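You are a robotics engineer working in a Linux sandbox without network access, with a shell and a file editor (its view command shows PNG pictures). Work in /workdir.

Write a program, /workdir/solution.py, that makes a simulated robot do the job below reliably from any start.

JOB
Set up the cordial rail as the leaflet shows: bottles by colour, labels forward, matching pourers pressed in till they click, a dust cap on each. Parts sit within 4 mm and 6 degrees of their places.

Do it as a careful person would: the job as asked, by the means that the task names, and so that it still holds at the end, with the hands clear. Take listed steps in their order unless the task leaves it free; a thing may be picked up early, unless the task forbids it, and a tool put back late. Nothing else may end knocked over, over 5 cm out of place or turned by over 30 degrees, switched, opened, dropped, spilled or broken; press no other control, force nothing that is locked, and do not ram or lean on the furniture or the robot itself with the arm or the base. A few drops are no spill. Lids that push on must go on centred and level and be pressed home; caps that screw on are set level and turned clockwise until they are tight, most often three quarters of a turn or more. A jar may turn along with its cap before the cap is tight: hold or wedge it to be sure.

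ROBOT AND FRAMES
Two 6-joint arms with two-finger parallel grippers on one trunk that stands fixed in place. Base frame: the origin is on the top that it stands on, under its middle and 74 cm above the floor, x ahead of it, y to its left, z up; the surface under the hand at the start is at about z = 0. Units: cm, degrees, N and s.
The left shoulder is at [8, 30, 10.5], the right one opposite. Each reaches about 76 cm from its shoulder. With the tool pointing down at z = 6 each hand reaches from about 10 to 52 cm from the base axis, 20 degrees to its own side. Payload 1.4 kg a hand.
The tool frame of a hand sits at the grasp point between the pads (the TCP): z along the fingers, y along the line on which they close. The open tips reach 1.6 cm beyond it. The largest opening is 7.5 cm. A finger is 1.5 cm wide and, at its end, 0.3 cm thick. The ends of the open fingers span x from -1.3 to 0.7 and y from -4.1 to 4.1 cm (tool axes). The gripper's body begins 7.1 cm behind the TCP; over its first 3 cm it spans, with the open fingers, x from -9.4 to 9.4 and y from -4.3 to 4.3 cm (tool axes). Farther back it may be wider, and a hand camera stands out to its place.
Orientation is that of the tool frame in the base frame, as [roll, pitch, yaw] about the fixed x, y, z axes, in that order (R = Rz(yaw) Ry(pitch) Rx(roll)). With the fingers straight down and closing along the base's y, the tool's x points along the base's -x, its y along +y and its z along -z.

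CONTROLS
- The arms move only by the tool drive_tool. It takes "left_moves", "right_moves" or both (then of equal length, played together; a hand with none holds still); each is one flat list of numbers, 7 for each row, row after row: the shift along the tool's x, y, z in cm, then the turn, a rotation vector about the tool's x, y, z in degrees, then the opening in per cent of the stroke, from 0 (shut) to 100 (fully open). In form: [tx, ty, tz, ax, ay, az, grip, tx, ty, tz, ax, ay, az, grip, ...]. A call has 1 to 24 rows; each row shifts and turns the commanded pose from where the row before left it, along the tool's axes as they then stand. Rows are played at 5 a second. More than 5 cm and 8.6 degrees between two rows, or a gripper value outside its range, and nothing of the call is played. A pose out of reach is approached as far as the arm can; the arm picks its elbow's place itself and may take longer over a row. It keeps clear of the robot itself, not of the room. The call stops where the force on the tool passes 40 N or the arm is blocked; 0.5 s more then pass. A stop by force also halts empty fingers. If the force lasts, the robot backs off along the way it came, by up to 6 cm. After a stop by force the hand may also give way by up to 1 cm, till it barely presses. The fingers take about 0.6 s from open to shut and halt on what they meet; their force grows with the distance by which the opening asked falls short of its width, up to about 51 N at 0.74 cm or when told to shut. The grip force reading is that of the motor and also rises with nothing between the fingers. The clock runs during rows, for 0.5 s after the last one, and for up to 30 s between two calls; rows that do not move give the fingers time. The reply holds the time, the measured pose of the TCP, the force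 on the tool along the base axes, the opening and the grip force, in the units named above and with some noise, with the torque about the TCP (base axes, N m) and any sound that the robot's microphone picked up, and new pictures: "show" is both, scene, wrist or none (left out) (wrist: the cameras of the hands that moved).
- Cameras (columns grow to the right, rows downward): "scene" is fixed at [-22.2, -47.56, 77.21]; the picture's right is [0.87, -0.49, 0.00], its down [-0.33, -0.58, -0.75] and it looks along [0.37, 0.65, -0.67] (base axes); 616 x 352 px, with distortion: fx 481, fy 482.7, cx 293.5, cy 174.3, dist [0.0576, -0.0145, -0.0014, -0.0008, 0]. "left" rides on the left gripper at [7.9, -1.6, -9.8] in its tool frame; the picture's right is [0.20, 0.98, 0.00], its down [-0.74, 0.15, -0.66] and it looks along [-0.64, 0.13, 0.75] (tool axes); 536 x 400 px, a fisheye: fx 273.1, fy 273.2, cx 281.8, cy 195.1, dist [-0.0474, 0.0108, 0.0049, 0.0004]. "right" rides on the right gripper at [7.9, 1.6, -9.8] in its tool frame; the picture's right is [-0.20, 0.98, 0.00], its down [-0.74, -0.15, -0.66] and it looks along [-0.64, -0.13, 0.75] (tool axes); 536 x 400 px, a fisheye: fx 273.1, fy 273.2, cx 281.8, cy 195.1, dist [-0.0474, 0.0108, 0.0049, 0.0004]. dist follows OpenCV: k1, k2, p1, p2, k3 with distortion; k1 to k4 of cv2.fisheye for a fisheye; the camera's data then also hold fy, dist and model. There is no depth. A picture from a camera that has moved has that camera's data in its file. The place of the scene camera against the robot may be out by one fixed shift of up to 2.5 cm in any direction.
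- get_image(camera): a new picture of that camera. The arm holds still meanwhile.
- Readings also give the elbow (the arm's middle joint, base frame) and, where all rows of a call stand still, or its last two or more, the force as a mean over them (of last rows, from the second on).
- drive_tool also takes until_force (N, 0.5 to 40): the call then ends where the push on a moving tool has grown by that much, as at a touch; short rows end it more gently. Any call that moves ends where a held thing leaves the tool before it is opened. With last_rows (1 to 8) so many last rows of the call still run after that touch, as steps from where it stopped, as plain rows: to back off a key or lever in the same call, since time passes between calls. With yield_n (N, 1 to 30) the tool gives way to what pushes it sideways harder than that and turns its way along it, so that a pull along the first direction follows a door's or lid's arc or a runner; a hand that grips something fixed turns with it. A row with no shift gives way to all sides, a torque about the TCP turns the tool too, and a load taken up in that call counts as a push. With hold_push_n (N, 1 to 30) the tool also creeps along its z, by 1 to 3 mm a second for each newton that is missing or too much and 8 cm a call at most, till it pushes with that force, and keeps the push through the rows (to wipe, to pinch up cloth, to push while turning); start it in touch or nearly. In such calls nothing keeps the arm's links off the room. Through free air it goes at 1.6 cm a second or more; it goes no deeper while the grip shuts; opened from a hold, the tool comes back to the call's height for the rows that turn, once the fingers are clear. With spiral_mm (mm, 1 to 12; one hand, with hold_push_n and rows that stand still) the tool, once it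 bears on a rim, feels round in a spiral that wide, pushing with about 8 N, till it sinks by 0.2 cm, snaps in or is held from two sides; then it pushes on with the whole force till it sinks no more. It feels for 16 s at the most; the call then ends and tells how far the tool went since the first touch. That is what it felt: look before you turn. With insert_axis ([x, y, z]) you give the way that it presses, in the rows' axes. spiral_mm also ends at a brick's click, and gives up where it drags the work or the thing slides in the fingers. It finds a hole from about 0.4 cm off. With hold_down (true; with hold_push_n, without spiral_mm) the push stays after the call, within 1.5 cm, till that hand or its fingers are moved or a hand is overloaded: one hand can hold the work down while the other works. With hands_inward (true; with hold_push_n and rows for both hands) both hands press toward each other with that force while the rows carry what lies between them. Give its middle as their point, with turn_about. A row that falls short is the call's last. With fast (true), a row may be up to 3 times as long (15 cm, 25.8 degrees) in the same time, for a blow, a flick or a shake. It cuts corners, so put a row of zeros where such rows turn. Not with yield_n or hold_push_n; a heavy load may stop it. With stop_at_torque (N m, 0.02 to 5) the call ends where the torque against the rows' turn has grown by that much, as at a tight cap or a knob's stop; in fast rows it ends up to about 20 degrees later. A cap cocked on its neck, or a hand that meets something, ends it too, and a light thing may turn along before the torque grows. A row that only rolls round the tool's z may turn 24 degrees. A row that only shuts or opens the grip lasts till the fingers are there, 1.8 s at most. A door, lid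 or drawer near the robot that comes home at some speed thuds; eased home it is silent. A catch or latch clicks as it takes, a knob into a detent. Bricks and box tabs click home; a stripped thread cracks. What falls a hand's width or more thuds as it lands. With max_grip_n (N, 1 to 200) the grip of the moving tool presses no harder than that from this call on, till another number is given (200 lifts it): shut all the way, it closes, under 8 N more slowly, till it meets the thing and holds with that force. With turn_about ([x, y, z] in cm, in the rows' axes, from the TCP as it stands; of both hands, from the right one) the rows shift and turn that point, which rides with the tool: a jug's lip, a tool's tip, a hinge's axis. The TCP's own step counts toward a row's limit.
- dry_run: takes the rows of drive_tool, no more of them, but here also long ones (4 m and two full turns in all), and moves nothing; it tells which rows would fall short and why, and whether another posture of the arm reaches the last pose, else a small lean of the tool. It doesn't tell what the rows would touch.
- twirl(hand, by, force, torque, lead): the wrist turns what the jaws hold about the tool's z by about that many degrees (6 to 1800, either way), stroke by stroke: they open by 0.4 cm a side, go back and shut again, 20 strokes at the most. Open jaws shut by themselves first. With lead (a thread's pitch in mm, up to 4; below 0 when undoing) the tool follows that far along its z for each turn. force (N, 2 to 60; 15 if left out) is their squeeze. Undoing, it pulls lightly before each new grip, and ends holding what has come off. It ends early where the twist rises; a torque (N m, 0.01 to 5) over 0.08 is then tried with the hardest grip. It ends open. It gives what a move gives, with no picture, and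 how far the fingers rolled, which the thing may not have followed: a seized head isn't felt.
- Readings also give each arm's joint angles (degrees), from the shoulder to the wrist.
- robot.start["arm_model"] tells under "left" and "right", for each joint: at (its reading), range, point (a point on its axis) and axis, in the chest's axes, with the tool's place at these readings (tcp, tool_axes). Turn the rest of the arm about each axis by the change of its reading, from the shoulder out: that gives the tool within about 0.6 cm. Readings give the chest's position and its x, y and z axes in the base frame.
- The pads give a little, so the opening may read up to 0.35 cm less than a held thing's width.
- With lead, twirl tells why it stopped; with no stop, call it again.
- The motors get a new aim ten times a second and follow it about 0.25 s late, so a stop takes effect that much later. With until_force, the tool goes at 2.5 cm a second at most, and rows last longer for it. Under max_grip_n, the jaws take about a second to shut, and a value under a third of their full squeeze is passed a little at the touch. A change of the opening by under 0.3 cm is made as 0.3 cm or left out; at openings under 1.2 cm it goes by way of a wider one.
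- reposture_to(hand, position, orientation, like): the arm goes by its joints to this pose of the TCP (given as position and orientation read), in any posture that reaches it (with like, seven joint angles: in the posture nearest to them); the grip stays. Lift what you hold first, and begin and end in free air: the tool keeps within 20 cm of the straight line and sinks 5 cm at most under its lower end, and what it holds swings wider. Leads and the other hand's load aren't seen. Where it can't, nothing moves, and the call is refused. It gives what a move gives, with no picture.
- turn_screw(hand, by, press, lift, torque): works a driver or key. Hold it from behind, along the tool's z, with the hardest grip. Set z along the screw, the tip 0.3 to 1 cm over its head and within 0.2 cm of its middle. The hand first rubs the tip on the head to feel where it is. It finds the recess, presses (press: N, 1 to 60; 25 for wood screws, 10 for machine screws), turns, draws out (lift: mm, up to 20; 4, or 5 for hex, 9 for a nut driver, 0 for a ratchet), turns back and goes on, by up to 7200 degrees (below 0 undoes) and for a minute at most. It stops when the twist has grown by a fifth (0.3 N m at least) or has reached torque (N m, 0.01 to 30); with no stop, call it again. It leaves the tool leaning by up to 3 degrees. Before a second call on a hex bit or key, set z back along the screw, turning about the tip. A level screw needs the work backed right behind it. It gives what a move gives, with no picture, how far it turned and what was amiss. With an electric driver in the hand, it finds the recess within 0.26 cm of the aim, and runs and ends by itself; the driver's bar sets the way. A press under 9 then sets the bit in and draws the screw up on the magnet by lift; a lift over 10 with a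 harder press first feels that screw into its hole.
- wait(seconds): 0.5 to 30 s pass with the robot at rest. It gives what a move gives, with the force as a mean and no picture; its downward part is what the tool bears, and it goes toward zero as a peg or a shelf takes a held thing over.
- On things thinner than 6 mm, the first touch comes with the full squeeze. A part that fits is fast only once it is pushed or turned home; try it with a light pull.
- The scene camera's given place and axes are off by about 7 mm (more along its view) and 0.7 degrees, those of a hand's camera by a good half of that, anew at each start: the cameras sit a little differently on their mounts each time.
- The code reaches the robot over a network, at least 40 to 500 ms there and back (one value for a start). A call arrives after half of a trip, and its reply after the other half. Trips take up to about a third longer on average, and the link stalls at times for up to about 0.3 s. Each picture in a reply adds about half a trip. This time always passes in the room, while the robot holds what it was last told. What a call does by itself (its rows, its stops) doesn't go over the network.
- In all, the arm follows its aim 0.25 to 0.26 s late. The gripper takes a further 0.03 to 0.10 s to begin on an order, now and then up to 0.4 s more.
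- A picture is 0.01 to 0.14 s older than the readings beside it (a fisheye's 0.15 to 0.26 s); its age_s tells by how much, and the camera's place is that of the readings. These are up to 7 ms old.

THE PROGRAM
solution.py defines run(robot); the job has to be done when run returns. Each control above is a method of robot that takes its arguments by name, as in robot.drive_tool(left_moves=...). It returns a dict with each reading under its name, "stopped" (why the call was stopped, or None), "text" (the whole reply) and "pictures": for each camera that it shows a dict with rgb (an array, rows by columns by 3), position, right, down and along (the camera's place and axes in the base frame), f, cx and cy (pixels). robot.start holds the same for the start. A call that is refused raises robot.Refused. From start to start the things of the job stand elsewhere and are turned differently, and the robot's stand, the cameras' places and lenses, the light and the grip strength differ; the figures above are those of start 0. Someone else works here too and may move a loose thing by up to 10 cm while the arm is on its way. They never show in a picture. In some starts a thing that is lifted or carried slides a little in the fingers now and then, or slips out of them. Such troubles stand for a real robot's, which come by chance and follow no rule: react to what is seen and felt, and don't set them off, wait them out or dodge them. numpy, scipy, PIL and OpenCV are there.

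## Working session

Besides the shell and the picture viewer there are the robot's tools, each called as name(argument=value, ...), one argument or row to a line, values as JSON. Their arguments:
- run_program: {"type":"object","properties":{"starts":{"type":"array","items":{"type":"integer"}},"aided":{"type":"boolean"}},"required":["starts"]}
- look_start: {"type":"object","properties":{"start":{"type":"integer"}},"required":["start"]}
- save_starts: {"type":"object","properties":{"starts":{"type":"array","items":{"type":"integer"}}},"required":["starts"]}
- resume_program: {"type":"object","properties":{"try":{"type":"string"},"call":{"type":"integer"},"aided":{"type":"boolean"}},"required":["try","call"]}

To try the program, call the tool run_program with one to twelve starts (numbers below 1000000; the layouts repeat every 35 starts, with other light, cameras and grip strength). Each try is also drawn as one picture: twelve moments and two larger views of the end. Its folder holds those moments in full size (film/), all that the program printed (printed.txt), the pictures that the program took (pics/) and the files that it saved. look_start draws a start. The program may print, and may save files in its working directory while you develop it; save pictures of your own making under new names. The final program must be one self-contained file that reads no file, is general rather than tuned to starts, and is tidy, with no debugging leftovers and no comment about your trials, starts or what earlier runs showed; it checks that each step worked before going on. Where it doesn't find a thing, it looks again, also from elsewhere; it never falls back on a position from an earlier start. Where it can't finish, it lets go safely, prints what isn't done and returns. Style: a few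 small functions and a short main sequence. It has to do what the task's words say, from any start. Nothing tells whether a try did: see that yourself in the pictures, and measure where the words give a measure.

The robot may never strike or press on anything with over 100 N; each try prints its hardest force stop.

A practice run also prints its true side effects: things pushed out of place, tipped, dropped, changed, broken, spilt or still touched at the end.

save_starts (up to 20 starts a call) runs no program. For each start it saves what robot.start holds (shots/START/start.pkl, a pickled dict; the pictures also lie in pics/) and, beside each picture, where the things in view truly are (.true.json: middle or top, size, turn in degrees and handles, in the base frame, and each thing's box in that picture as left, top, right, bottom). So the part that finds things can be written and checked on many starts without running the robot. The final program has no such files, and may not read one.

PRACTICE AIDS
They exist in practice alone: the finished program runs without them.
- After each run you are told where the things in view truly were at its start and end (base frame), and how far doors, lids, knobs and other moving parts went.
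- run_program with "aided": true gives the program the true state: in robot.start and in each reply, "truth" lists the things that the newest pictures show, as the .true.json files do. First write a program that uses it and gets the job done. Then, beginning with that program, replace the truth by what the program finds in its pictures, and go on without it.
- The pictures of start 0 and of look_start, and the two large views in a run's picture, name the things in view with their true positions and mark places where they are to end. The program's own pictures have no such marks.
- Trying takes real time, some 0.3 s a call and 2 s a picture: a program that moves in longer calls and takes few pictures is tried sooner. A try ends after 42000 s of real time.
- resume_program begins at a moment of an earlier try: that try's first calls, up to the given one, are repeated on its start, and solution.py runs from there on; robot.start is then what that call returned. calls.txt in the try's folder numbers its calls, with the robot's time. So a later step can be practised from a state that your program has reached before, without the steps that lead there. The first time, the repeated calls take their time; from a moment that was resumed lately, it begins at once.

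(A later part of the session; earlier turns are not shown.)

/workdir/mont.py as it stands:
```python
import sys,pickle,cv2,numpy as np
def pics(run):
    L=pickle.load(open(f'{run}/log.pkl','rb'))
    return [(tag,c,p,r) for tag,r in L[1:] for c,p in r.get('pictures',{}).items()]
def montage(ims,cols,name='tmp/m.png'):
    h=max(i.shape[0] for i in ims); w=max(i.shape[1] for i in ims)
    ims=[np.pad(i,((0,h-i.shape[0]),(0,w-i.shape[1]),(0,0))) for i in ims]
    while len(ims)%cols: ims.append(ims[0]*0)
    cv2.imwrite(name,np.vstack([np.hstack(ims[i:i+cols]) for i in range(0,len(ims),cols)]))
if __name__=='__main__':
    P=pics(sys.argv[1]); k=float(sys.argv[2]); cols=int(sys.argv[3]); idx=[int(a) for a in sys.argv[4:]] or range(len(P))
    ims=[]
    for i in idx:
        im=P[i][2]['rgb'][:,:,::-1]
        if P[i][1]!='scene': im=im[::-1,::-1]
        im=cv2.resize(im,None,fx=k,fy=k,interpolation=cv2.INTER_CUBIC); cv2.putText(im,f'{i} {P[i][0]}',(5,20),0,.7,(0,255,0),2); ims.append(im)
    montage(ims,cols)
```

```bash
cd /workdir && cat p/g_choose.py p/h_handle.py
```

```text
# ---------------------------------------------------------------- choosing a grasp

LEANS, SPINS = np.arange(-130, 131, 10), np.arange(0, 360, 10)


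@dataclass
class Grip:
    """How a thing is held: a height on its axis meets a point (x, z) of the pads."""
    height: float
    pad: tuple
    width: float
    opening: float
    force: float = 40.0
    least_lean: float = 0.0
    cost: float = 0.0

    def holds(self):
        """Poses of the tool in the thing's frame, by their lean off its axis and their spin about it."""
        return turn(Z, SPINS) @ shift(z=self.height) @ turn(Y, 180 - LEANS)[:, None] @ shift(-self.pad[0], 0, -self.pad[1])


GRIPS = {"bottle": (Grip(8.8, (-0.3, 0.5), width=5.2, opening=7.0, least_lean=30),
                    Grip(14.8, (-0.3, 0.3), width=2.65, opening=4.6, cost=2.5)),
         "pourer": (Grip(4.3, (-0.15, 0.8), width=0.9, opening=2.6),
                    Grip(4.3, (-0.15, 0.8), width=0.9, opening=1.8, cost=1),
                    Grip(6.2, (-0.15, 0.9), width=0.7, opening=1.7, cost=2.5)),
         "cap": (Grip(3.7, (-0.15, 1.05), width=1.7, opening=3.6, force=4),
                 Grip(4.2, (-0.15, 1.05), width=1.7, opening=2.7, force=4, cost=1.2))}
PRESS_GRIPS = {"pourer": Grip(4.2, (-0.15, 0.8), width=0.9, opening=2.6),
               "cap": Grip(3.2, (-0.2, 0.6), width=1.7, opening=3.6, force=22)}
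# How far above its seat a thing starts to bind, and how hard it is pressed home.
BINDS, PRESS_FORCES = {"bottle": 0.0, "pourer": 0.3, "cap": 1.0}, {"pourer": 33, "cap": 27}
LIFTS = {"bottle": shift(z=4.6), "pourer": shift(z=4.0), "cap": shift(z=5.8)}
BACK, BOTTLE_WEIGHT = shift(z=-5), 3.4


@dataclass
class Place:
    """Where a thing goes: in or on a seat whose rim it meets so far above, or else on the table."""
    offset: np.ndarray = field(compare=False)
    seat: Thing = None
    entry: float = field(default=0.0, compare=False)
    colour: int = DARK

    @property
    def pose(self):
        return level(self.seat.pose @ self.offset) if self.seat else self.offset


@dataclass
class Move:
    cost: float
    arm: Arm
    thing: Thing
    grip: Grip
    hold: np.ndarray
    place: Place = None


def awkwardness(arm, thing, grip, tools):
    """How bad each pose of the tool is for taking a thing up or setting it down; infinite if it can't be done."""
    stages = tools, tools @ BACK, LIFTS[thing.kind] @ tools if grip in GRIPS[thing.kind] else tools
    there, back, above = (joints_for(arm.base, stage) for stage in stages)
    leeway = np.min([arm.leeway(joints) for joints in (there, back, above)], 0)
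    room = np.where((leeway > 2) & (np.abs(tools[..., Z, Y]) < 0.52) & (np.abs(there - back).max(-1) < 40), 9.0, -9)
    solids = KEEP_OUT + arm.bench.solids(thing)
    for joints, gap, spare in ((there, grip.opening, 0), (0.65 * there + 0.35 * back, grip.opening, 0),
                               (back, grip.opening, 0.4), (above, grip.width, 0.4)):
        free = room > -0.25
        room[free] = np.minimum(room[free], clearance(arm, joints[free], solids, gap) - spare)
    cost = 1.2 / (room + 0.4) + 6 / leeway + 4 * tools[..., Z, Y] ** 2 + (there[..., 4] / 70) ** 2 + (there[..., 5] / 150) ** 2
    for mishap in arm.mishaps:
        cost += 2.5 * np.exp(-(((tools - mishap) / (0.6, 0.6, 0.6, 10)) ** 2).sum((-1, -2)))
    return np.where(room > -0.25, cost, np.inf)


def hold_costs(bench, thing, pose):
    """The cost of holding a thing at a pose, by arm, grip, lean and spin."""
    lean_costs = ((np.abs(LEANS) - 30) / (40 if thing.kind == "bottle" else 80)) ** 2
    return np.array([[awkwardness(arm, thing, grip, pose @ grip.holds())
                      + np.where(np.abs(LEANS) < grip.least_lean, np.inf, lean_costs + grip.cost / 2)[:, None]
                      for grip in GRIPS[thing.kind]] for arm in bench.arms])


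def label_costs(thing, spins):
    """The cost of setting a thing down turned away from where its label belongs."""
    return (thing.kind == "bottle") * (wrap(spins) != 0) * (3 + np.abs(wrap(spins)) / 40) * (1 + thing.moves)


def spare_places(bench, thing, count):
    """Free places on the table: a bottle stands there, a pourer lies and a cap does either."""
    radius, places, solids = max(part[2] for part in BULK[thing.kind]), [], KEEP_OUT + bench.solids(thing)
    for x, y, yaw, chance in RANDOM.uniform((8, -70, 0, 0), (55, 70, 360, 1), (1500, 4)):
        point = np.array([x, y, 1])
        if on_table(bench.fixtures["rail"], point, 8) and all(solid.distance(point) > 6.5 for solid in solids):
            standing = thing.kind == "bottle" or (thing.kind == "cap" and chance < 0.5)
            places.append(Place(shift(x, y) @ turn(Z, yaw) @ (np.eye(4) if standing else shift(-3, 0, radius) @ turn(Y, 90))))
        if len(places) == count:
            break
    return places


def cheapest(bench, thing, costs, place):
    arm, grip, lean, spin = np.unravel_index(costs.argmin(), costs.shape)
    return Move(costs.min(), bench.arms[arm], thing, GRIPS[thing.kind][grip], GRIPS[thing.kind][grip].holds()[lean, spin], place)


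def plan_move(bench, thing, place, detours=0):
    """The next move of a thing: to its place, or to the best of so many spare ones where it can be taken anew."""
    take, give = hold_costs(bench, thing, thing.pose), hold_costs(bench, thing, place.pose)
    give += [[strain(arm, thing, place.pose @ grip.holds()).clip(0, 10) / 5 for grip in GRIPS[thing.kind]] for arm in bench.arms]
    give[:, :, (LEANS < 0) | (LEANS > 110)] = np.inf
    label_unseen = (thing.kind == "bottle") * (np.abs(np.abs(wrap(SPINS + 180)) - LABEL_HALF) > 45)
    onward = label_unseen + (give[..., None, :] + label_costs(thing, SPINS - SPINS[:, None])).min(-1)
    moves = [cheapest(bench, thing, take + onward, place)]
    for spare in spare_places(bench, thing, detours) if detours and moves[0].cost > take.min() + 7 else ():
        rest = hold_costs(bench, thing, spare.pose)
        moves.append(cheapest(bench, thing, take + rest + (rest + onward).min() + 4 + 3 * thing.moves, spare))
    return min(moves, key=lambda move: move.cost)


def strain(arm, thing, tools):
    """How hard it is on the soft joints to press a thing home with the tool at each pose; at 10 they near their limit."""
    joints = joints_for(arm.base, tools)
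    bend = np.nan_to_num(spring(joints - arm.offsets, -PRESS_FORCES.get(thing.kind, 0)))
    return ((bend / 10) ** 4).sum(-1) + (2 - arm.leeway(joints + bend)).clip(0) * 3


def plan_press(bench, thing):
    grip = PRESS_GRIPS[thing.kind]
    tools = level(thing.pose) @ grip.holds()
    costs = [awkwardness(arm, thing, grip, tools) + strain(arm, thing, tools) + 9 * (LEANS[:, None] < 0) for arm in bench.arms]
    arm, lean, spin = np.unravel_index(np.argmin(costs), np.shape(costs))
    return Move(np.min(costs), bench.arms[arm], thing, grip, grip.holds()[lean, spin])


# ---------------------------------------------------------------- taking, giving and pressing

PROBES = ((0, 0), (0, -0.3), (0, 0.3), (0.25, 0), (-0.25, 0), (0, -0.6), (0, 0.6))
IN_HAND, LOOSE = np.array([0.4, 0.05, 0.4, 1, 3, 1]), np.array([1, 1, 0.5, 3, 3, 5])
SLIDES = nudge(np.array([(x, 0, z, 0, tilt, 0) for x, z, tilt in product((-1.2, 0, 1.2), (-1, 0, 1), (-12, 0, 12))], float))
SEEN = 0.33


def refit(thing, view, spread=None):
    """Measures a resting thing anew, as the hand that took the picture sees it; tells whether it is there."""
    bench, before = view.arm.bench, thing.pose
    solids = bench.solids(thing) + (view.arm.held.solids() if view.arm.held else [])
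    views = nearest_views([other for other in bench.views[thing.since:] if other is not view], thing.middle, solids, 4) + [view]
    spread = (FLAT if thing.upright else LYING) if spread is None else spread
    share = (fit if thing.done else locate)(thing, views, spread, solids)[-1]
    note("refit", thing, view, share, likeness(thing, [view], solids))
    if share < SEEN:
        thing.pose = before
    return share >= SEEN


def refit_held(arm, view):
    """Measures how a thing sits in the fingers, in which it may have slid."""
    def fitted(slide):
        thing = replace(arm.held, pose=arm.tool @ slide @ arm.in_hand)
        if thing.kind == "bottle":
            locate(thing, [view], (0.3, 0.3, 0.3, 1, 1, 8), solids, thing.pose @ shift(z=8))
        return fit(thing, [view], IN_HAND, solids, arm.tool)[0], thing.pose

    if not holding(arm):
        raise Setback(f"the {arm.held.name} has slipped out")
    solids = arm.bench.solids()
    share, pose = fitted(np.eye(4))
    if share < 0.45:
        share, pose = max(map(fitted, SLIDES), key=lambda pair: pair[0])
        note("slid", replace(arm.held, pose=pose), view, share)
    arm.held.pose, arm.in_hand = pose, inv(arm.tool) @ pose
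    note("held", arm.held, view, share, arm.gap)


def holding(arm):
    return arm.held and abs(arm.gap - arm.held_by.width) < 0.25 + 0.15 * arm.held_by.width


def reach_for(move):
    """Brings the open fingers round a thing, measuring it twice on the way."""
    arm, thing, grip = move.arm, move.thing, move.grip
    planned, point = (level(thing.pose) if thing.upright else thing.pose) @ move.hold, apply(thing.pose, grip.height * UP)[0]

    def measured():
        if not refit(thing, look(arm), LOOSE if thing.place else None):
            thing.unsure, thing.since = not thing.place, len(arm.bench.views)
            raise Setback(f"the {thing.name} is not where it was")
        return shift(*apply(thing.pose, grip.height * UP)[0] - point) @ planned

    if move.cost == np.inf:
        raise Setback(f"no hand can get at the {thing.name}")
    arm.grip(grip.opening, grip.force)
    travel(arm, arm.solve(planned @ BACK), () if thing.place else (19, 12, 6))
    tool = measured()
    arm.creep(tool @ BACK, 1.0, 0.2)
    arm.slide(tool @ shift(z=-1))
    arm.creep(measured(), 0.4, 0.1)


def grasp(move):
    arm, thing, grip = move.arm, move.thing, move.grip
    reach_for(move)
    arm.grip(0, grip.force)
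    note("gripped", thing, None, arm.gap)
    pivot = inv(arm.tool) @ thing.pose @ shift(z=grip.height)
    squared = nudge(np.r_[pivot[:3, 3] * (1, 0, 1), np.degrees(np.cross(pivot[:3, Z], pivot[:3, Z] * (1, 0, 1)))])
    arm.held, arm.held_by, arm.in_hand = thing, grip, squared @ shift(*-pivot[:3, 3]) @ pivot @ shift(z=-grip.height)
    if not holding(arm):
        raise Setback(f"the {thing.name} is not between the fingers")
    if thing.kind == "bottle":
        arm.bear(BOTTLE_WEIGHT, arm.joints)


def carry(move):
    arm, thing = move.arm, move.thing
    grasp(move)
    thing.place, thing.moves, thing.clicked = None, thing.moves + 1, False
    arm.slide(LIFTS[thing.kind] @ arm.tool)
    refit_held(arm, look(arm))
    put(arm, [move.place])


def trim(move):
    """Turns and centres a bottle in its pocket without lifting it out."""
    arm = move.arm
    grasp(move)
    for _ in range(2):
        measure(arm, move.place)
        arm.creep(shift(z=0.05) @ move.place.pose @ inv(arm.in_hand), 0.3, 0.08)
    let_go(arm)


def press(move):
    grasp(move)
    push_home(move.arm)
    let_go(move.arm)


def measure(arm, place):
    view = look(arm)
    refit_held(arm, view)
    if place.seat:
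        refit(place.seat, view)


def lower(arm, place, aside):
    """Lines the held thing up over its place, so much aside, and lets it down; tells whether it went in."""
    def over(height):
        return shift(z=height) @ place.pose @ aside @ inv(arm.in_hand)

    for height, tolerance in ((place.entry + 0.9, 0.2), (place.entry + 0.35, 0.08)) if place.seat else ((1.0, 0.3),):
        measure(arm, place)
        arm.creep(over(height), 0.5, tolerance)
    bind = BINDS[arm.held.kind] if place.seat else 0
    for step in arm.line_to(over(bind), 0.35):
        arm.correct(step)
        if (arm.tool - step)[Z, 3] > 0.7:
            break
    measure(arm, place)
    off = (arm.held.pose - place.pose)[:3, 3]
    note("down", arm.held, None, off, arm.lead)
    return not place.seat or (off[Z] < bind + 0.9 and norm(off[:2]) < 0.9)


def push_home(arm):
    """Presses the held thing straight down into its seat, harder and harder, till it clicks."""
    thing, start = arm.held, arm.joints
    sink = arm.solve(shift(z=-np.clip((thing.pose - thing.place.pose)[Z, 3], 0.2, 1.2)) @ arm.tool) - start
    arm.heading = np.sign(sink) * (np.abs(sink) > 0.2 * np.abs(sink).max())
    tool = arm.tool
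    for force in range(3, PRESS_FORCES[thing.kind] + 1, 3):
        if holding(arm) and not thing.clicked:
            arm.bear(-force, start + sink * min(1, force / 21))
    note("press", thing, look(arm), arm.load, thing.clicked, (arm.tool - tool)[:3, 3], arm.aim - arm.motors, arm.gap)


def put(arm, places):
    """Sets the held thing down at the handiest of the places and lets go."""
    thing = arm.held
    costs = np.array([awkwardness(arm, thing, arm.held_by, place.pose @ turn(Z, SPINS) @ inv(arm.in_hand))
                      + label_costs(thing, SPINS) + bool(place.seat) * strain(arm, thing, place.pose @ turn(Z, SPINS) @ inv(arm.in_hand)).clip(0, 10) / 5
                      for place in places])
    if np.isinf(costs).all():
        raise Setback(f"the {thing.name} cannot be set down as it is held")
    place, spun = places[costs.min(1).argmin()], turn(Z, SPINS[costs.min(0).argmin()])
    travel(arm, arm.solve(LIFTS[thing.kind] @ place.pose @ spun @ inv(arm.in_hand)))
    sight = level(inv(arm.in_hand) @ arm.mount)
    for across, along in PROBES:
        if lower(arm, place, spun @ sight @ shift(across, along) @ inv(sight)):
            thing.place = place.seat and place
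            if thing.place and thing.kind in PRESS_GRIPS and strain(arm, thing, arm.tool) < 8:
                arm.grip(0, PRESS_GRIPS[thing.kind].force)
                push_home(arm)
            return let_go(arm)
        arm.slide(shift(z=max(0.5, place.entry + 1.2 - (thing.pose - place.pose)[Z, 3])) @ arm.tool)
    raise Setback(f"the {thing.name} does not go in")


def let_go(arm):
    arm.relax()
    thing, arm.held = arm.held, None
    thing.since = len(arm.bench.views)
    arm.grip(arm.held_by.opening, 10)
    refit(thing, look(arm), LOOSE)
    arm.slide(arm.tool @ BACK)


def recover(arm):
    """Frees a hand after a setback: it backs off, and sets down on the table what it still carries."""
    thing, arm.load = arm.held, max(arm.load, 0)
    arm.mishaps.append(arm.tool)
    if thing and (thing.place or not holding(arm)):
        arm.relax()
        arm.held, thing.since = None, len(arm.bench.views)
        if not thing.place:
            lose(thing)
        arm.grip(max(arm.gap + 1.8, arm.held_by.opening), 10)
    if arm.held or clearance(arm, arm.joints[None], arm.bench.solids(), arm.gap) < 3:
        back_off(arm)
    arm.take_command()
    if arm.held:
        put(arm, spare_places(arm.bench, thing, 60))


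def lose(thing):
    """Takes a thing to have fallen onto the table, somewhere below where it was."""
    thing.pose = shift(z=(not thing.upright) - thing.pose[Z, 3]) @ thing.pose
    thing.unsure, thing.place, thing.done = True, None, False
```

```bash
cd /workdir && cat p/i_main.py p/x_tap.py p/x_run.py; cat n.py msgs.py v.py c.py ed.py
```

```text
# ---------------------------------------------------------------- the job

SURVEY = (((-40, 103, 80, 0, -15), (95, 60, 25, -10, -45, -75)),
          ((-27, 100, 78, 25, -105), (-35, 10, 55, 100, 135)),
          ((-22, 92, 70, -28, 108), (75, 30, -15, -60)))
PARTS = [*product(("bottle", "pourer"), range(len(COLOURS)), (1,)), ("cap", DARK, len(COLOURS))]
SEATED = np.array([0.15, 0.15, 0.3, 0.7, 0.7, 10])
TOLERANCES, MOST_TRIES = (0.36, 0.25, 3.2), 9


def rise(arm):
    """Lifts the hand straight up over all that may stand on the table, tilting it outward as far as it must."""
    start, swing, path = arm.tool, turn(Z, arm.joints[0]), []
    for z in np.arange(start[Z, 3] + 1, 27):
        tools = swing @ turn(Y, -np.arange(60.0)) @ inv(swing) @ start
        tools[:, :3, 3] = *start[:2, 3], z
        joints = joints_for(arm.base, tools)
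        path.append(joints[arm.leeway(joints).clip(None, 3).argmax()])
    arm.follow(path, pace=2.0)
    arm.follow([np.r_[arm.joints[0], -30, 80, 60, 0, 0], mirrored(arm, PARKED)])
    arm.take_command()


def sweep(arm, aside=0.0):
    """Pictures of all the table round an arm, from above everything on it."""
    views = []
    for posture, swings in SURVEY:
        for swing in swings:
            arm.follow([mirrored(arm, (swing + aside, *posture))], pace=4.0)
            views.append(look(arm))
    arm.follow([mirrored(arm, PARKED)], pace=4.0)
    return views


def find_missing(bench, plan):
    for kind, colour, count in PARTS:
        count -= sum((thing.kind, thing.colour) == (kind, colour) for thing in bench.things)
        if count:
            found = find_things(plan, kind, colour, count, bench.fixtures, bench.solids())
            bench.things += [replace(thing, since=bench.views.index(plan.views[0])) for thing in found]


def take_stock(bench):
    """Looks over the whole table, calibrates the arms on these pictures and finds everything in them."""
    for arm in bench.arms:
        rise(arm)
    for arm in bench.arms:
        arm.tip_pixels = find_fingertips(sweep(arm))
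    pairs = matches(bench.views)
    calibrate(bench.arms, bench.views, pairs)
    for arm in bench.arms:
        arm.table_colour = table_colour([view for view in bench.views if view.arm is arm])
    plan = Plan(list(bench.views))
    rail = find_rail(plan)
    bench.fixtures = {"rail": rail, "holder": find_holder(plan), "leaflet": find_leaflet(rail, spots(bench.views, pairs))}
    find_missing(bench, plan)
    if len(bench.things) < sum(count for *_, count in PARTS):
        search(bench)


def search(bench):
    """Looks over the whole table again, from other places, for what is missing or may have moved."""
    clear_hands(bench)
    bench.things = [thing for thing in bench.things if not thing.unsure]
    find_missing(bench, Plan([view for arm in bench.arms for view in sweep(arm, RANDOM.uniform(5, 25))]))


def examine(bench, thing):
    """Finds a loose thing anew, from nearby and from two sides."""
    thing.unsure, views = True, []
    for _ in range(3):
        views.append(look_at(bench, [thing], views))
        solids = bench.solids(thing)
        found = find_things(Plan(views, thing.middle[:2], (16, 16)), thing.kind, thing.colour, 1, bench.fixtures, solids)
        note("examine", found[0] if found else thing, views[-1], len(found))
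        if found:
            thing.pose = found[0].pose
        if found and len(views) > 1:
            if thing.kind == "cap" and not thing.upright:
                find_open_end(thing, views, solids)
            thing.unsure, thing.since = False, bench.views.index(views[0])
            return
    search(bench)
    raise Setback(f"the {thing.name} had to be searched for")


def stack_of(bench, bottle):
    """A bottle and what has been put on it, from the bottom up."""
    return [thing for kind in BULK for thing in bench.things if thing.kind == kind and thing.base is bottle]


def misfit(thing):
    """How far a thing is from its place: sideways and upward in cm, and about its axis in degrees if it has a label."""
    off = thing.middle - replace(thing, pose=thing.place.pose).middle
    return norm(off[:2]), off[Z], abs(twist(inv(thing.place.pose) @ thing.pose)[5]) * (thing.kind == "bottle")


def inspect(bench, bottle):
    """Looks at a pocket from two sides and marks the parts in it that are as they should be."""
    rail, stack, views = bench.fixtures["rail"], stack_of(bench, bottle), []
    for _ in range(2):
        views.append(look_at(bench, stack, views))
    fit(rail, views, (1, 1, 0.3, 0.01, 0.01, 0.3), bench.solids(rail), bottle.place.pose)
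    for thing in stack:
        seated = replace(thing, pose=thing.place.pose)
        share = locate(seated, views, SEATED, bench.solids(thing)).mean()
        note("inspect", seated, views[-1], share, np.array(misfit(seated)), wrap(angle_of(seated.pose[Y, X], seated.pose[X, X]) + 90))
        if share > 0.45:
            thing.pose = seated.pose
            thing.done = np.less(misfit(thing), TOLERANCES).all() and (thing.kind != "pourer" or thing.clicked)
        elif refit(thing, views[-1], LOOSE):
            thing.done = False
        else:
            lose(thing)


def places_for(bench, kind):
    """Where the things of a kind belong: bottles behind their tags, pourers in bottles of their colour, caps on pourers."""
    rail, seats = bench.fixtures["rail"], [thing for thing in bench.things if thing.place]
    if kind == "bottle":
        return [Place(shift(0, y, POCKET_FLOOR) @ turn(Z, 180), rail, 3.0, colour) for y, colour in zip(POCKETS, rail.tags)]
    if kind == "pourer":
        return [Place(shift(z=14.5), seat, 2.0, seat.colour) for seat in seats if seat.kind == "bottle"]
    return [Place(shift(z=3.2), seat, 4.4) for seat in seats if seat.kind == "pourer"]


def advance(bench, kind, places):
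    """Works on the thing that is easiest to bring to one of the places."""
    for thing in bench.things:
        if thing.unsure:
            examine(bench, thing)
    pairs = ([(thing, thing.place) for thing in bench.things if thing.place in places]
             or [(thing, place) for thing, place in product(bench.things, places)
                 if (thing.kind, thing.colour, thing.place) == (kind, place.colour, None)])
    if not pairs:
        bench.tries += places
        return search(bench)
    thing, place = min(pairs, key=lambda pair: min(plan_move(bench, *pair).cost, 20) + 3 * pair[0].tries)
    thing.tries += 1
    bench.tries.append(place)
    aside, high, turned = misfit(thing) if thing.place else (np.inf,) * 3
    if not thing.place:
        examine(bench, thing)
    if kind != "bottle" and aside < 0.8:
        press(plan_press(bench, thing))
    else:
        move = plan_move(bench, thing, place, detours=40 * (turned > 15))
        note("move", thing, None, move.cost, move.arm.name, GRIPS[kind].index(move.grip), round(180 - angle_of(-move.hold[Z, X], move.hold[Z, Z]) % 360), move.place is place)
        (trim if high < 1 and turned < 15 else carry)(move)
    if thing.place:
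        inspect(bench, thing.base)


def next_places(bench):
    """The kind of thing whose turn it is, in the leaflet's order, and its places that are not right yet."""
    filled = [thing.place for thing in bench.things if thing.done]
    for kind in BULK:
        if places := [place for place in places_for(bench, kind) if place not in filled and bench.tries.count(place) < MOST_TRIES]:
            return kind, places
    return None


def review(bench):
    """Inspects every pocket once more."""
    for bottle in [thing for thing in bench.things if thing.kind == "bottle" and thing.place]:
        attempt(inspect, bench, bottle)


def undone(bench):
    """The parts that are not as the leaflet shows."""
    done = [(thing.base.colour, thing.kind) for thing in bench.things if thing.done]
    return [f"the {kind} of the {name} cordial" for (colour, name), kind in product(enumerate(COLOURS), BULK) if (colour, kind) not in done]


def clear_hands(bench):
    for arm in bench.arms:
        park(arm)


def attempt(step, bench, *arguments):
    """Takes a step; if it meets with a setback, the hands are freed for the next."""
    try:
        step(bench, *arguments)
    except Setback as setback:
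        print(f"Setback: {setback}")
        note("setback", None, None, str(setback))
        for _ in range(4):
            with suppress(Setback):
                return recover(bench.busy)


def run(robot):
    bench = Bench(robot)
    attempt(take_stock, bench)
    work(bench)


def work(bench):
    while bench.fixtures and (task := next_places(bench)):
        state(bench, task[0])
        attempt(advance, bench, *task)
        if not next_places(bench):
            review(bench)
    attempt(clear_hands, bench)
    print("Not done: " + ", ".join(undone(bench)) if undone(bench) else "The rail is set up.")

import pickle,sys,time,traceback,os
np.set_printoptions(precision=2,suppress=True,linewidth=200)
class Tap:
    def __init__(s,robot):
        global TAP; TAP=s
        s.r=robot; s.start=robot.start; s.Refused=robot.Refused; s.log=[('start',{},s.strip(robot.start))]; s.notes=[]; s.states=[]; s.t0=time.time()
    def strip(s,r):
        return {k:({c:{a:b for a,b in p.items() if a!='rgb'} for c,p in v.items()} if k=='pictures' else v) for k,v in r.items()}
    def __getattr__(s,n):
        def f(**k):
            r=getattr(s.r,n)(**k); s.log.append((n,k,s.strip(r))); return r
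        return f
def tdump(t): return t and {k:(v.copy() if isinstance(v,np.ndarray) else v) for k,v in vars(t).items() if not isinstance(v,Place)}
def note(tag,thing=None,view=None,*a): TAP.notes.append((len(TAP.log)-1,tag,tdump(thing),view and view.arm.bench.views.index(view),a))
_init=View.__init__
def _vinit(s,*a):
    _init(s,*a); s.call=len(TAP.log)-1; s.run=None; s.truth=TAP.log[-1][2].get('truth')
View.__init__=_vinit
def state(bench,tag=''):
    TAP.states.append(dict(call=len(TAP.log)-1,tag=tag,n=len(bench.views),things=[tdump(t) for t in bench.things],fix=[tdump(t) for t in bench.fixtures.values()],
      extra={},
      places=[t.place and (t.place.offset,bench.things.index(t.place.seat) if t.place.seat in bench.things else -1,t.place.entry,t.place.colour) for t in bench.things],
      arms=[{**{k:v for k,v in vars(a).items() if k not in('robot','bench','held','lens','held_by')},'held':a.held and bench.things.index(a.held),'held_by':a.held_by and vars(a.held_by)} for a in bench.arms]))
    TAP.states[-1]=pickle.loads(pickle.dumps(TAP.states[-1])); note('state',None,None,len(TAP.states)-1,tag,round(time.time()-TAP.t0),round(time.process_time()))
def save(bench):
    V=[dict(arm=v.arm.name,bent=v.bent,gap=v.gap,play=v.play,call=v.call,run=v.run,truth=v.truth) for v in bench.views]
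    pickle.dump((TAP.log,TAP.notes,TAP.states,V,{a.name:a.lens for a in bench.arms}),open('log.pkl','wb'))
def restore(robot,S,V,lens):
    robot.start={**robot.start,'pictures':lens}; bench=Bench(robot)
    def th(d): t=Thing.__new__(Thing); vars(t).update(pickle.loads(pickle.dumps(d))); return t
    bench.things=[th(d) for d in S['things']]; bench.fixtures={d['kind']:th(d) for d in S['fix']}; vars(bench).update(S['extra'])
    for a,d in zip(bench.arms,S['arms']): vars(a).update(d); a.held=None if d['held'] is None else bench.things[d['held']]; a.held_by=a.held_by and Grip(**a.held_by)
    for t,p in zip(bench.things,S.get('places',())): t.place=p and Place(p[0],bench.things[p[1]] if p[1]>=0 else bench.fixtures['rail'],*p[2:])
    for d in V:
        v=View.__new__(View); vars(v).update(d); v.arm=bench.arms[d['arm']=='right']; v.features=v.tints=None; v.place(v.play); bench.views.append(v)
    return bench
import glob
def load5(run): return pickle.load(open(f'/workdir/runs/{run}/log.pkl','rb'))
def with_pics(run,log,V):
    F={}
    for cam in BASES:
        fs=sorted(glob.glob(f'/workdir/runs/{run}/pics/*_{cam}.png'),key=lambda f:int(os.path.basename(f).split('_')[0]))
        cs=[i for i,l in enumerate(log) if i and cam in l[2].get('pictures',{})]; F[cam]=dict(zip(cs[::-1],fs[::-1]))
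    for d in V:
        d['run']=d['run'] or F[d['arm']][d['call']]; d['rgb']=cv2.imread(d['run'])[:,:,::-1].copy()
    return V
def resumed(robot,run,k):
    log,notes,S,V,lens=load5(run); return restore(robot,S[k],with_pics(run,log,V[:S[k]['n']]),lens)
def run(robot):
    robot=Tap(robot); bench=resumed(robot,*RESUME) if RESUME else Bench(robot)
    try:
        if not RESUME: attempt(take_stock,bench); state(bench,'stock')
        work(bench)
    except Exception: print(traceback.format_exc()[-600:])
    finally: state(bench,'end'); save(bench)
exec(open('/workdir/dev.py').read()); ALL()
notes_of(sys.argv[1],*map(int,sys.argv[2:4]),tags=sys.argv[4:] or None)
import pickle,glob,sys
STD={'stopped','text','time','chest position','chest axes','truth','pictures','arm_model'}|{f'{h}_{k}' for h in('left','right') for k in('position','orientation','force','ft_torque','finger_gap','grasp_force','joint angles','elbow')}
for f in sorted(glob.glob('runs/*/log.pkl')):
    if len(sys.argv)>1 and not any(a in f for a in sys.argv[1:]): continue
    try: log=pickle.load(open(f,'rb'))[0]
    except Exception as e: print(f,e); continue
    if not isinstance(log,list): continue
    n=0
    for i,l in enumerate(log):
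        r=l[2]
        x={k:v for k,v in r.items() if k not in STD and 'mean' not in k and 'joints allow' not in k and k!='taken'}
        if x and n<14: n+=1; print(f.split('/')[1],i,l[0],str(x)[:330])
exec(open('/workdir/dev.py').read()); ALL()
full(sys.argv[1],list(map(int,sys.argv[2:])),1)
exec(open('/workdir/dev.py').read()); ALL()
run=sys.argv[1]; vis=list(map(int,sys.argv[2:])); B,log,notes=opened(run); ims=[]; H=float(os.environ.get('H',5)); N=int(os.environ.get('N',300))
for vi in vis:
    v=B.views[vi]; T=[mkthing(d) for c,tag,d,k,a in notes if k==vi and d]; th=T[0]
    im,pr=crop(v,th.middle,H*(2.2 if th.kind=='bottle' else 1),N)
    if not os.environ.get('RAW'):
        for t in T: dots(im,pr(apply(t.pose,outline(t,v.eye)[0])),r=.5)
    ims.append(im)
show(ims,min(len(ims),1500//N),flip=False,labels=vis)
def sub(f,a,b):
    s=open(f'/workdir/p/{f}.py').read(); assert s.count(a)==1,(f,a,s.count(a)); open(f'/workdir/p/{f}.py','w').write(s.replace(a,b))
def fun(f,name,new):
    import ast
    s=open(f'/workdir/p/{f}.py').read(); L=s.split('\n'); N=[n for n in ast.walk(ast.parse(s)) if isinstance(n,(ast.FunctionDef,ast.ClassDef)) and n.name==name]; assert len(N)==1,(name,len(N)); n=N[0]
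    a=min([n.lineno]+[d.lineno for d in n.decorator_list]); L[a-1:n.end_lineno]=new.strip('\n').split('\n') if new.strip() else []
    import re; open(f'/workdir/p/{f}.py','w').write(re.sub(r'\n{3,}(    (def|@))',r'\n\n\1',re.sub(r'\n{4,}','\n\n\n','\n'.join(L))))
```

```bash
cd /workdir && cat dev.py; cat tx.py; ls runs | tail -8; ls runs/023_start0; export OMP_NUM_THREADS=1; for s in 0 2 4 12 16; do echo == $s; sort runs/023_start$s/printed.txt | uniq -c | cut -c1-220 | head -20; done
```

```text
import pickle,glob,sys,os,time,json
from mont import montage
def use(*parts):
    for n in parts: exec(compile(open(f'/workdir/p/{n}.py').read(),f'p/{n}.py','exec'),globals())
use('a_geom')
np.set_printoptions(precision=2,suppress=True,linewidth=220)
def load(run): return pickle.load(open(f'runs/{run}/log.pkl','rb'))
_P={}
def pic(run,call,cam):
    if (run,cam) not in _P:
        fs=sorted(glob.glob(f'runs/{run}/pics/*_{cam}.png'),key=lambda f:int(os.path.basename(f).split('_')[0]))
        _P[run,cam]=dict(zip([i for i,l in enumerate(load(run)[0]) if cam in l[2].get('pictures',{})],fs))
    return cv2.imread(_P[run,cam][call])[:,:,::-1].copy()
def truth(log):
    T=[]
    for _,_,r in log:
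        for t in r.get('truth',[]):
            if 'centre' in t and not any(u['name']==t['name'] and norm(np.subtract(u['centre'],t['centre']))<.8 for u in T): T.append(t)
    return T
def show(ims,cols,k=1,flip=True,labels=None):
    out=[]
    for i,im in enumerate(ims):
        im=im[:,:,::-1]
        if flip: im=im[::-1,::-1]
        im=cv2.resize(im,None,fx=k,fy=k,interpolation=cv2.INTER_CUBIC if k>1 else cv2.INTER_AREA); cv2.putText(im,str(labels[i] if labels else i),(4,16),0,.5,(0,255,0),1); out.append(im)
    montage(out,cols)
class Fake:
    def __init__(s,run,log):
        s.start=dict(log[0][2]); s.start['pictures']={c:{**p,'rgb':pic(run,0,c)} for c,p in s.start['pictures'].items()}
def survey_views(run):
    log,notes=load(run); R=Fake(run,log); arms={h:Arm(R,h,None) for h in BASES}; V=[]
    for a in arms.values(): a.first_bent=a.bent; a.errors=np.zeros(15)
    for n in notes:
        if n[1]=='view':
            a=arms[n[2]]; a.motors,a.heading,a.gap=n[3:6]; V.append(View(a,pic(run,n[0],n[2])))
    return list(arms.values()),V,truth(log)
S8=[f'008_start{s}' for s in (0,1,2,3,4,5,6,7,8,9,11)]
def calibrated(run,again=False):
    arms,V,T=survey_views(run); f=f'runs/{run}/cal2.pkl'
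    for a in arms: a.tip_pixels=find_fingertips([v for v in V if v.arm is a])
    if again or not os.path.exists(f):
        calibrate(arms,V); pickle.dump(([a.errors for a in arms],[v.play for v in V]),open(f,'wb'))
    E,Pl=pickle.load(open(f,'rb'))
    for a,e in zip(arms,E): a.set_errors(e)
    for v,p in zip(V,Pl): v.place(p)
    return arms,V,T
NAMES={'cherry':0,'red':0,'lemon':1,'yellow':1,'mint':2,'green':2,'violet':3,'purple':3}
def crop(v,at,half,n=240,img=None):
    a=np.array(at)-v.eye; d=norm(a); a=a/d; r=unit(np.cross(a,UP)); dn=np.cross(a,r); f=n/2/half*d
    yy,xx=np.mgrid[:n,:n]; W=a+((xx-n/2)[...,None]*r+(yy-n/2)[...,None]*dn)/f
    u=v.pixels(v.eye+W).astype(np.float32); im=cv2.remap(v.rgb if img is None else img,u,None,cv2.INTER_CUBIC)
    def pr(Y): Y=(np.array(Y)-v.eye)@np.c_[r,dn,a]; return Y[...,:2]/Y[...,2:]*f+n/2
    return im,pr
def dots(im,px,c=(0,255,255),r=1):
    for p in np.reshape(px,(-1,2)):
        if np.isfinite(p).all() and abs(p).max()<5000: cv2.circle(im,(int(p[0]*16),int(p[1]*16)),int(r*16),c,-1,cv2.LINE_AA,4)
def side(v,at,zr,half=4,k=40,step=1):
    at=np.array([at[0],at[1],0.]); r=unit(np.cross(at-v.eye,UP)); xs=np.arange(-half,half,1/k); zs=np.arange(zr[1],zr[0],-1/k)
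    im=cv2.remap(v.rgb,v.pixels(at+xs[None,:,None]*r+zs[:,None,None]*UP).astype(np.float32),None,cv2.INTER_CUBIC)
    for z in np.arange(np.ceil(zr[0]),zr[1],step):
        cv2.putText(im,f'{z:g}',(0,int((zr[1]-z)*k)+3),0,.4,(0,0,255),1)
        for x in np.arange(-half+1,half,step): dots(im,np.array([(x+half)*k,(zr[1]-z)*k]))
    return im
def xyz(T): return np.r_[T[:3,3],angle_of(T[1,0],T[0,0])]
def true_things(T):
    out=[]
    for t in T:
        w=t['name'].split(); k=w[-1]
        if k in BULK:
            th=Thing(k,shift(*t['centre'])@turn(Z,t['yaw'])@turn(Y,t['tilt'] if t['tilt']>30 else 0)@shift(z=-BULK[k][-1][1]/2),NAMES.get(w[0],DARK)); th.t=t; out.append(th)
    return out
def versus(th,TT):
    u=min([u for u in TT if u.name==th.name],key=lambda u:norm(u.middle-th.middle)); c=u.pose[:3,2]@th.pose[:3,2]
    return u,th.middle-u.middle,np.degrees(np.arccos(np.clip(abs(c) if th.kind=='cap' else c,-1,1)))
def draw(th,v,half=6,n=200,txt=''):
    im,pr=crop(v,th.middle if th.kind in BULK else th.pose[:3,3],half,n); dots(im,pr(apply(th.pose,outline(th,v.eye)[0])),r=.5); cv2.putText(im,txt,(4,n-6),0,.45,(255,0,0),1); return im
def ALL(): use(*[os.path.basename(f)[:-3] for f in sorted(glob.glob('/workdir/p/[b-j]_*.py'))],'x_tap')
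def mkthing(d): t=Thing.__new__(Thing); vars(t).update(pickle.loads(pickle.dumps(d))); return t
def opened(run,k=-1):
    log,notes,S,V,lens=load5(run); R=type('R',(),{})(); R.start=log[0][2]; R.Refused=Exception
    return restore(Tap(R),S[k],with_pics(run,log,V if k==-1 else V[:S[k]['n']]),lens),log,notes
def fm(x): return f'{x:.2f}' if isinstance(x,float) else str(x)
def notes_of(run,lo=0,hi=9999,tags=None):
    B,log,notes=opened(run)
    for c,tag,d,vi,a in notes:
        if lo<=c<=hi and (not tags or tag in tags):
            s=f'{c} {tag} '+(mkthing(d).name if d else '')+(f' v{vi}' if vi is not None else '')+' '+' '.join(map(fm,a))
            if vi is not None and d and B.views[vi].truth:
                try: u,e,an=versus(mkthing(d),true_things(B.views[vi].truth)); s+=f" | true {u.t['centre']} t{u.t['tilt']} y{u.t['yaw']:.0f} err {e} tilt {np.degrees(np.arccos(min(1,d['pose'][2,2]))):.1f}"
                except ValueError: pass
            print(s)
    return B,log,notes
def full(run,vis,k=1.15,cols=3):
    B,log,notes=opened(run); M={vi:cv2.resize(B.views[vi].rgb,None,fx=k,fy=k,interpolation=cv2.INTER_CUBIC) for vi in vis}
    for c,tag,d,vi,a in notes:
        if vi in vis and d: t=mkthing(d); v=B.views[vi]; dots(M[vi],(v.pixels(apply(t.pose,outline(t,v.eye)[0]))+.5)*k-.5,r=.6)
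    show(list(M.values()),cols,labels=vis)
exec(open('/workdir/dev.py').read()); ALL()
log=load5(sys.argv[1])[0]; lo,hi=map(int,sys.argv[2:4])
for i,(n,k,r) in enumerate(log):
    if i and n!='get_image':
        x=[l for l in r['text'].split('\n') if l.split(':')[0] not in r]; ks=[f'{q}={r[q]}' for q in r if not q.startswith(('left','right','chest','time','text','pictures','truth')) and r[q]]
        h='left' if 'left_moves' in k else 'right'
        if lo<=i<=hi: print(i,n,r[h+'_joint angles'],r[h+'_position'],r[h+'_force'],r[h+'_finger_gap'],x,ks)
        elif (x or ks) and n=='drive_tool': print(i,x,ks)
020_start33
021_start2
022_start2
023_start0
023_start12
023_start16
023_start2
023_start4
calls.txt
film
film.png
log.pkl
pics
printed.txt
solution.py
== 0
      1 Not done: the cap of the yellow cordial
      9 Setback: no hand can get at the cap
      1 Setback: stopped in row 9 (left hand): the held thing left the tool; the commanded pose is now the measured one
      1 Setback: the left arm fell short
== 2
      1 Setback: stopped in row 4 (right hand): the arm was blocked; the commanded pose is now the measured one
     10 Setback: the green bottle cannot be looked at
      1 Setback: the yellow pourer cannot be set down as it is held
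      1 Setback: the yellow pourer is not where it was
      1 The rail is set up.
== 4
      1 Setback: stopped in row 9 (left hand): the held thing left the tool; the commanded pose is now the measured one
      1 Setback: the purple bottle does not go in
      2 Setback: the purple pourer is not between the fingers
      1 The rail is set up.
== 12
      1 Not done: the pourer of the red cordial, the cap of the red cordial, the cap of the green cordial
      1 Setback: stopped in row 10 (right hand): the held thing left the tool; the commanded pose is now the measured one
      1 Setback: stopped in row 3 (right hand): the arm was blocked (forearm on something outside); the commanded pose is now the measured one
      1 Setback: the cap cannot be set down as it is held
      1 Setback: the cap is no longer where it was
      3 Setback: the cap is not where it was
      5 Setback: the left arm fell short
      1 Setback: the red pourer is not where it was
      2 Setback: the right arm fell short
== 16
      1 
      2                                                                                                                      ~~~~~~~~~~~~~~~~~~^^^^^^^^
      1              ~~~~~^^^^^^^^^^^^^
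      2        [ 0.  ,  0.  ,  0.  ,  1.  ]]), colour=4, tags=(), since=358, moves=5, tries=7, unsure=True, place=None, clicked=False, done=False) is not in list
      2        [ 0.58,  0.8 ,  0.14, 42.76],
      2        [-0.26,  0.01,  0.97, 47.78],
      1     arms=[{**{k:v for k,v in vars(a).items() if k not in('robot','bench','held','lens','held_by')},'held':a.held and bench.things.index(a.held),'held_by':a.held_by and vars(a.held_by)} for a in bench.arms]))
      1     finally: state(bench,'end'); save(bench)
      1   File "<frozen runpy>", line 203, in _run_module_as_main
      1   File "<frozen runpy>", line 88, in _run_code
      1   File "solution.py", line 1683, in state
      1   File "solution.py", line 1715, in run
      2 Setback: a pose is out of reach
     13 Setback: the cap cannot be looked at
      1 Setback: the cap does not go in
      1 Setback: the right arm fell short
      1 Traceback (most recent call last):
      2 ValueError: Thing(kind='cap', pose=array([[ 0.77, -0.59,  0.22, 25.32],
```

```bash
cd /workdir && export OMP_NUM_THREADS=1; python3 n.py 023_start12 0 9999 state move setback | cut -c1-170
```

```text
72 state  0 stock 156 27
72 state  1 bottle 156 27
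80 move yellow bottle 0.96 right 0 30 True
141 state  2 bottle 250 34
149 move purple bottle 1.74 right 0 50 True
169 setback  stopped in row 10 (right hand): the held thing left the tool; the commanded pose is now the measured one
173 state  3 bottle 289 37
188 move green bottle 3.58 left 0 40 True
253 state  4 bottle 396 47
253 move green bottle 1.16 right 0 40 True
294 state  5 bottle 449 50
304 move purple bottle 1.75 right 0 40 True
360 state  6 bottle 538 58
368 move red bottle 1.90 left 0 30 True
433 state  7 pourer 637 65
443 move yellow pourer 5.49 right 0 70 True
488 state  8 pourer 716 73
520 state  9 pourer 756 76
530 move red pourer 7.68 left 1 80 True
543 setback  the red pourer is not where it was
545 state  10 pourer 792 81
559 move green pourer 8.34 right 2 50 True
616 state  11 pourer 888 92
655 state  12 pourer 942 96
665 move red pourer 6.58 left 0 60 True
800 state  13 pourer 1126 119
852 setback  the left arm fell short
853 state  14 pourer 1204 125
863 move purple pourer 13.22 right 0 -50 False
899 state  15 pourer 1266 132
908 move purple pourer 5.02 left 0 60 True
971 state  16 pourer 1361 140
1010 state  17 pourer 1408 143
1033 setback  the left arm fell short
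1034 state  18 pourer 1435 144
1090 setback  the right arm fell short
1091 state  19 pourer 1499 144
1159 state  20 pourer 1586 149
1180 setback  the left arm fell short
1181 state  21 pourer 1612 149
1204 setback  the left arm fell short
1205 state  22 pourer 1642 149
1228 setback  the left arm fell short
1229 state  23 cap 1672 150
1239 move cap 2.94 right 0 30 True
1313 state  24 bottle 1811 162
1319 move purple bottle 3.86 right 0 60 True
1366 state  25 cap 1890 173
1373 move cap 3.39 right 0 30 True
1444 state  26 cap 2020 183
1453 move cap 3.88 left 0 50 True
1528 state  27 cap 2146 193
1536 move cap 6.08 right 0 70 True
1587 state  28 cap 2240 200
1603 move cap 11.71 left 1 60 True
1616 setback  the cap is not where it was
1617 state  29 cap 2291 209
1633 move cap 6.48 right 0 80 True
1664 setback  stopped in row 3 (right hand): the arm was blocked (forearm on something outside); the commanded pose is now the measured one
1666 state  30 cap 2361 215
1673 move cap 6.96 left 0 70 True
1772 state  31 cap 2526 228
1785 move cap 7.19 left 0 90 True
1847 state  32 cap 2634 237
1861 move cap 15.65 right 1 60 True
1869 setback  the cap is not where it was
1870 state  33 cap 2667 245
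1888 move cap 5.14 left 0 50 True
1900 setback  the cap is not where it was
1902 state  34 cap 2711 252
1970 setback  the right arm fell short
1971 state  35 cap 2802 256
1983 move cap 5.35 right 0 40 True
1987 setback  the cap is no longer where it was
1988 state  36 cap 2832 260
2002 move cap 5.64 right 0 40 True
2022 setback  the cap cannot be set down as it is held
2087 state  37 bottle 2981 280
2087 move purple bottle 3.66 right 0 60 True
2132 state  38 bottle 3043 288
2132 move purple bottle 3.75 right 0 60 True
2179 state  39 bottle 3111 297
2179 move purple bottle 3.73 right 0 60 True
2269 state  40 end 3244 313
```

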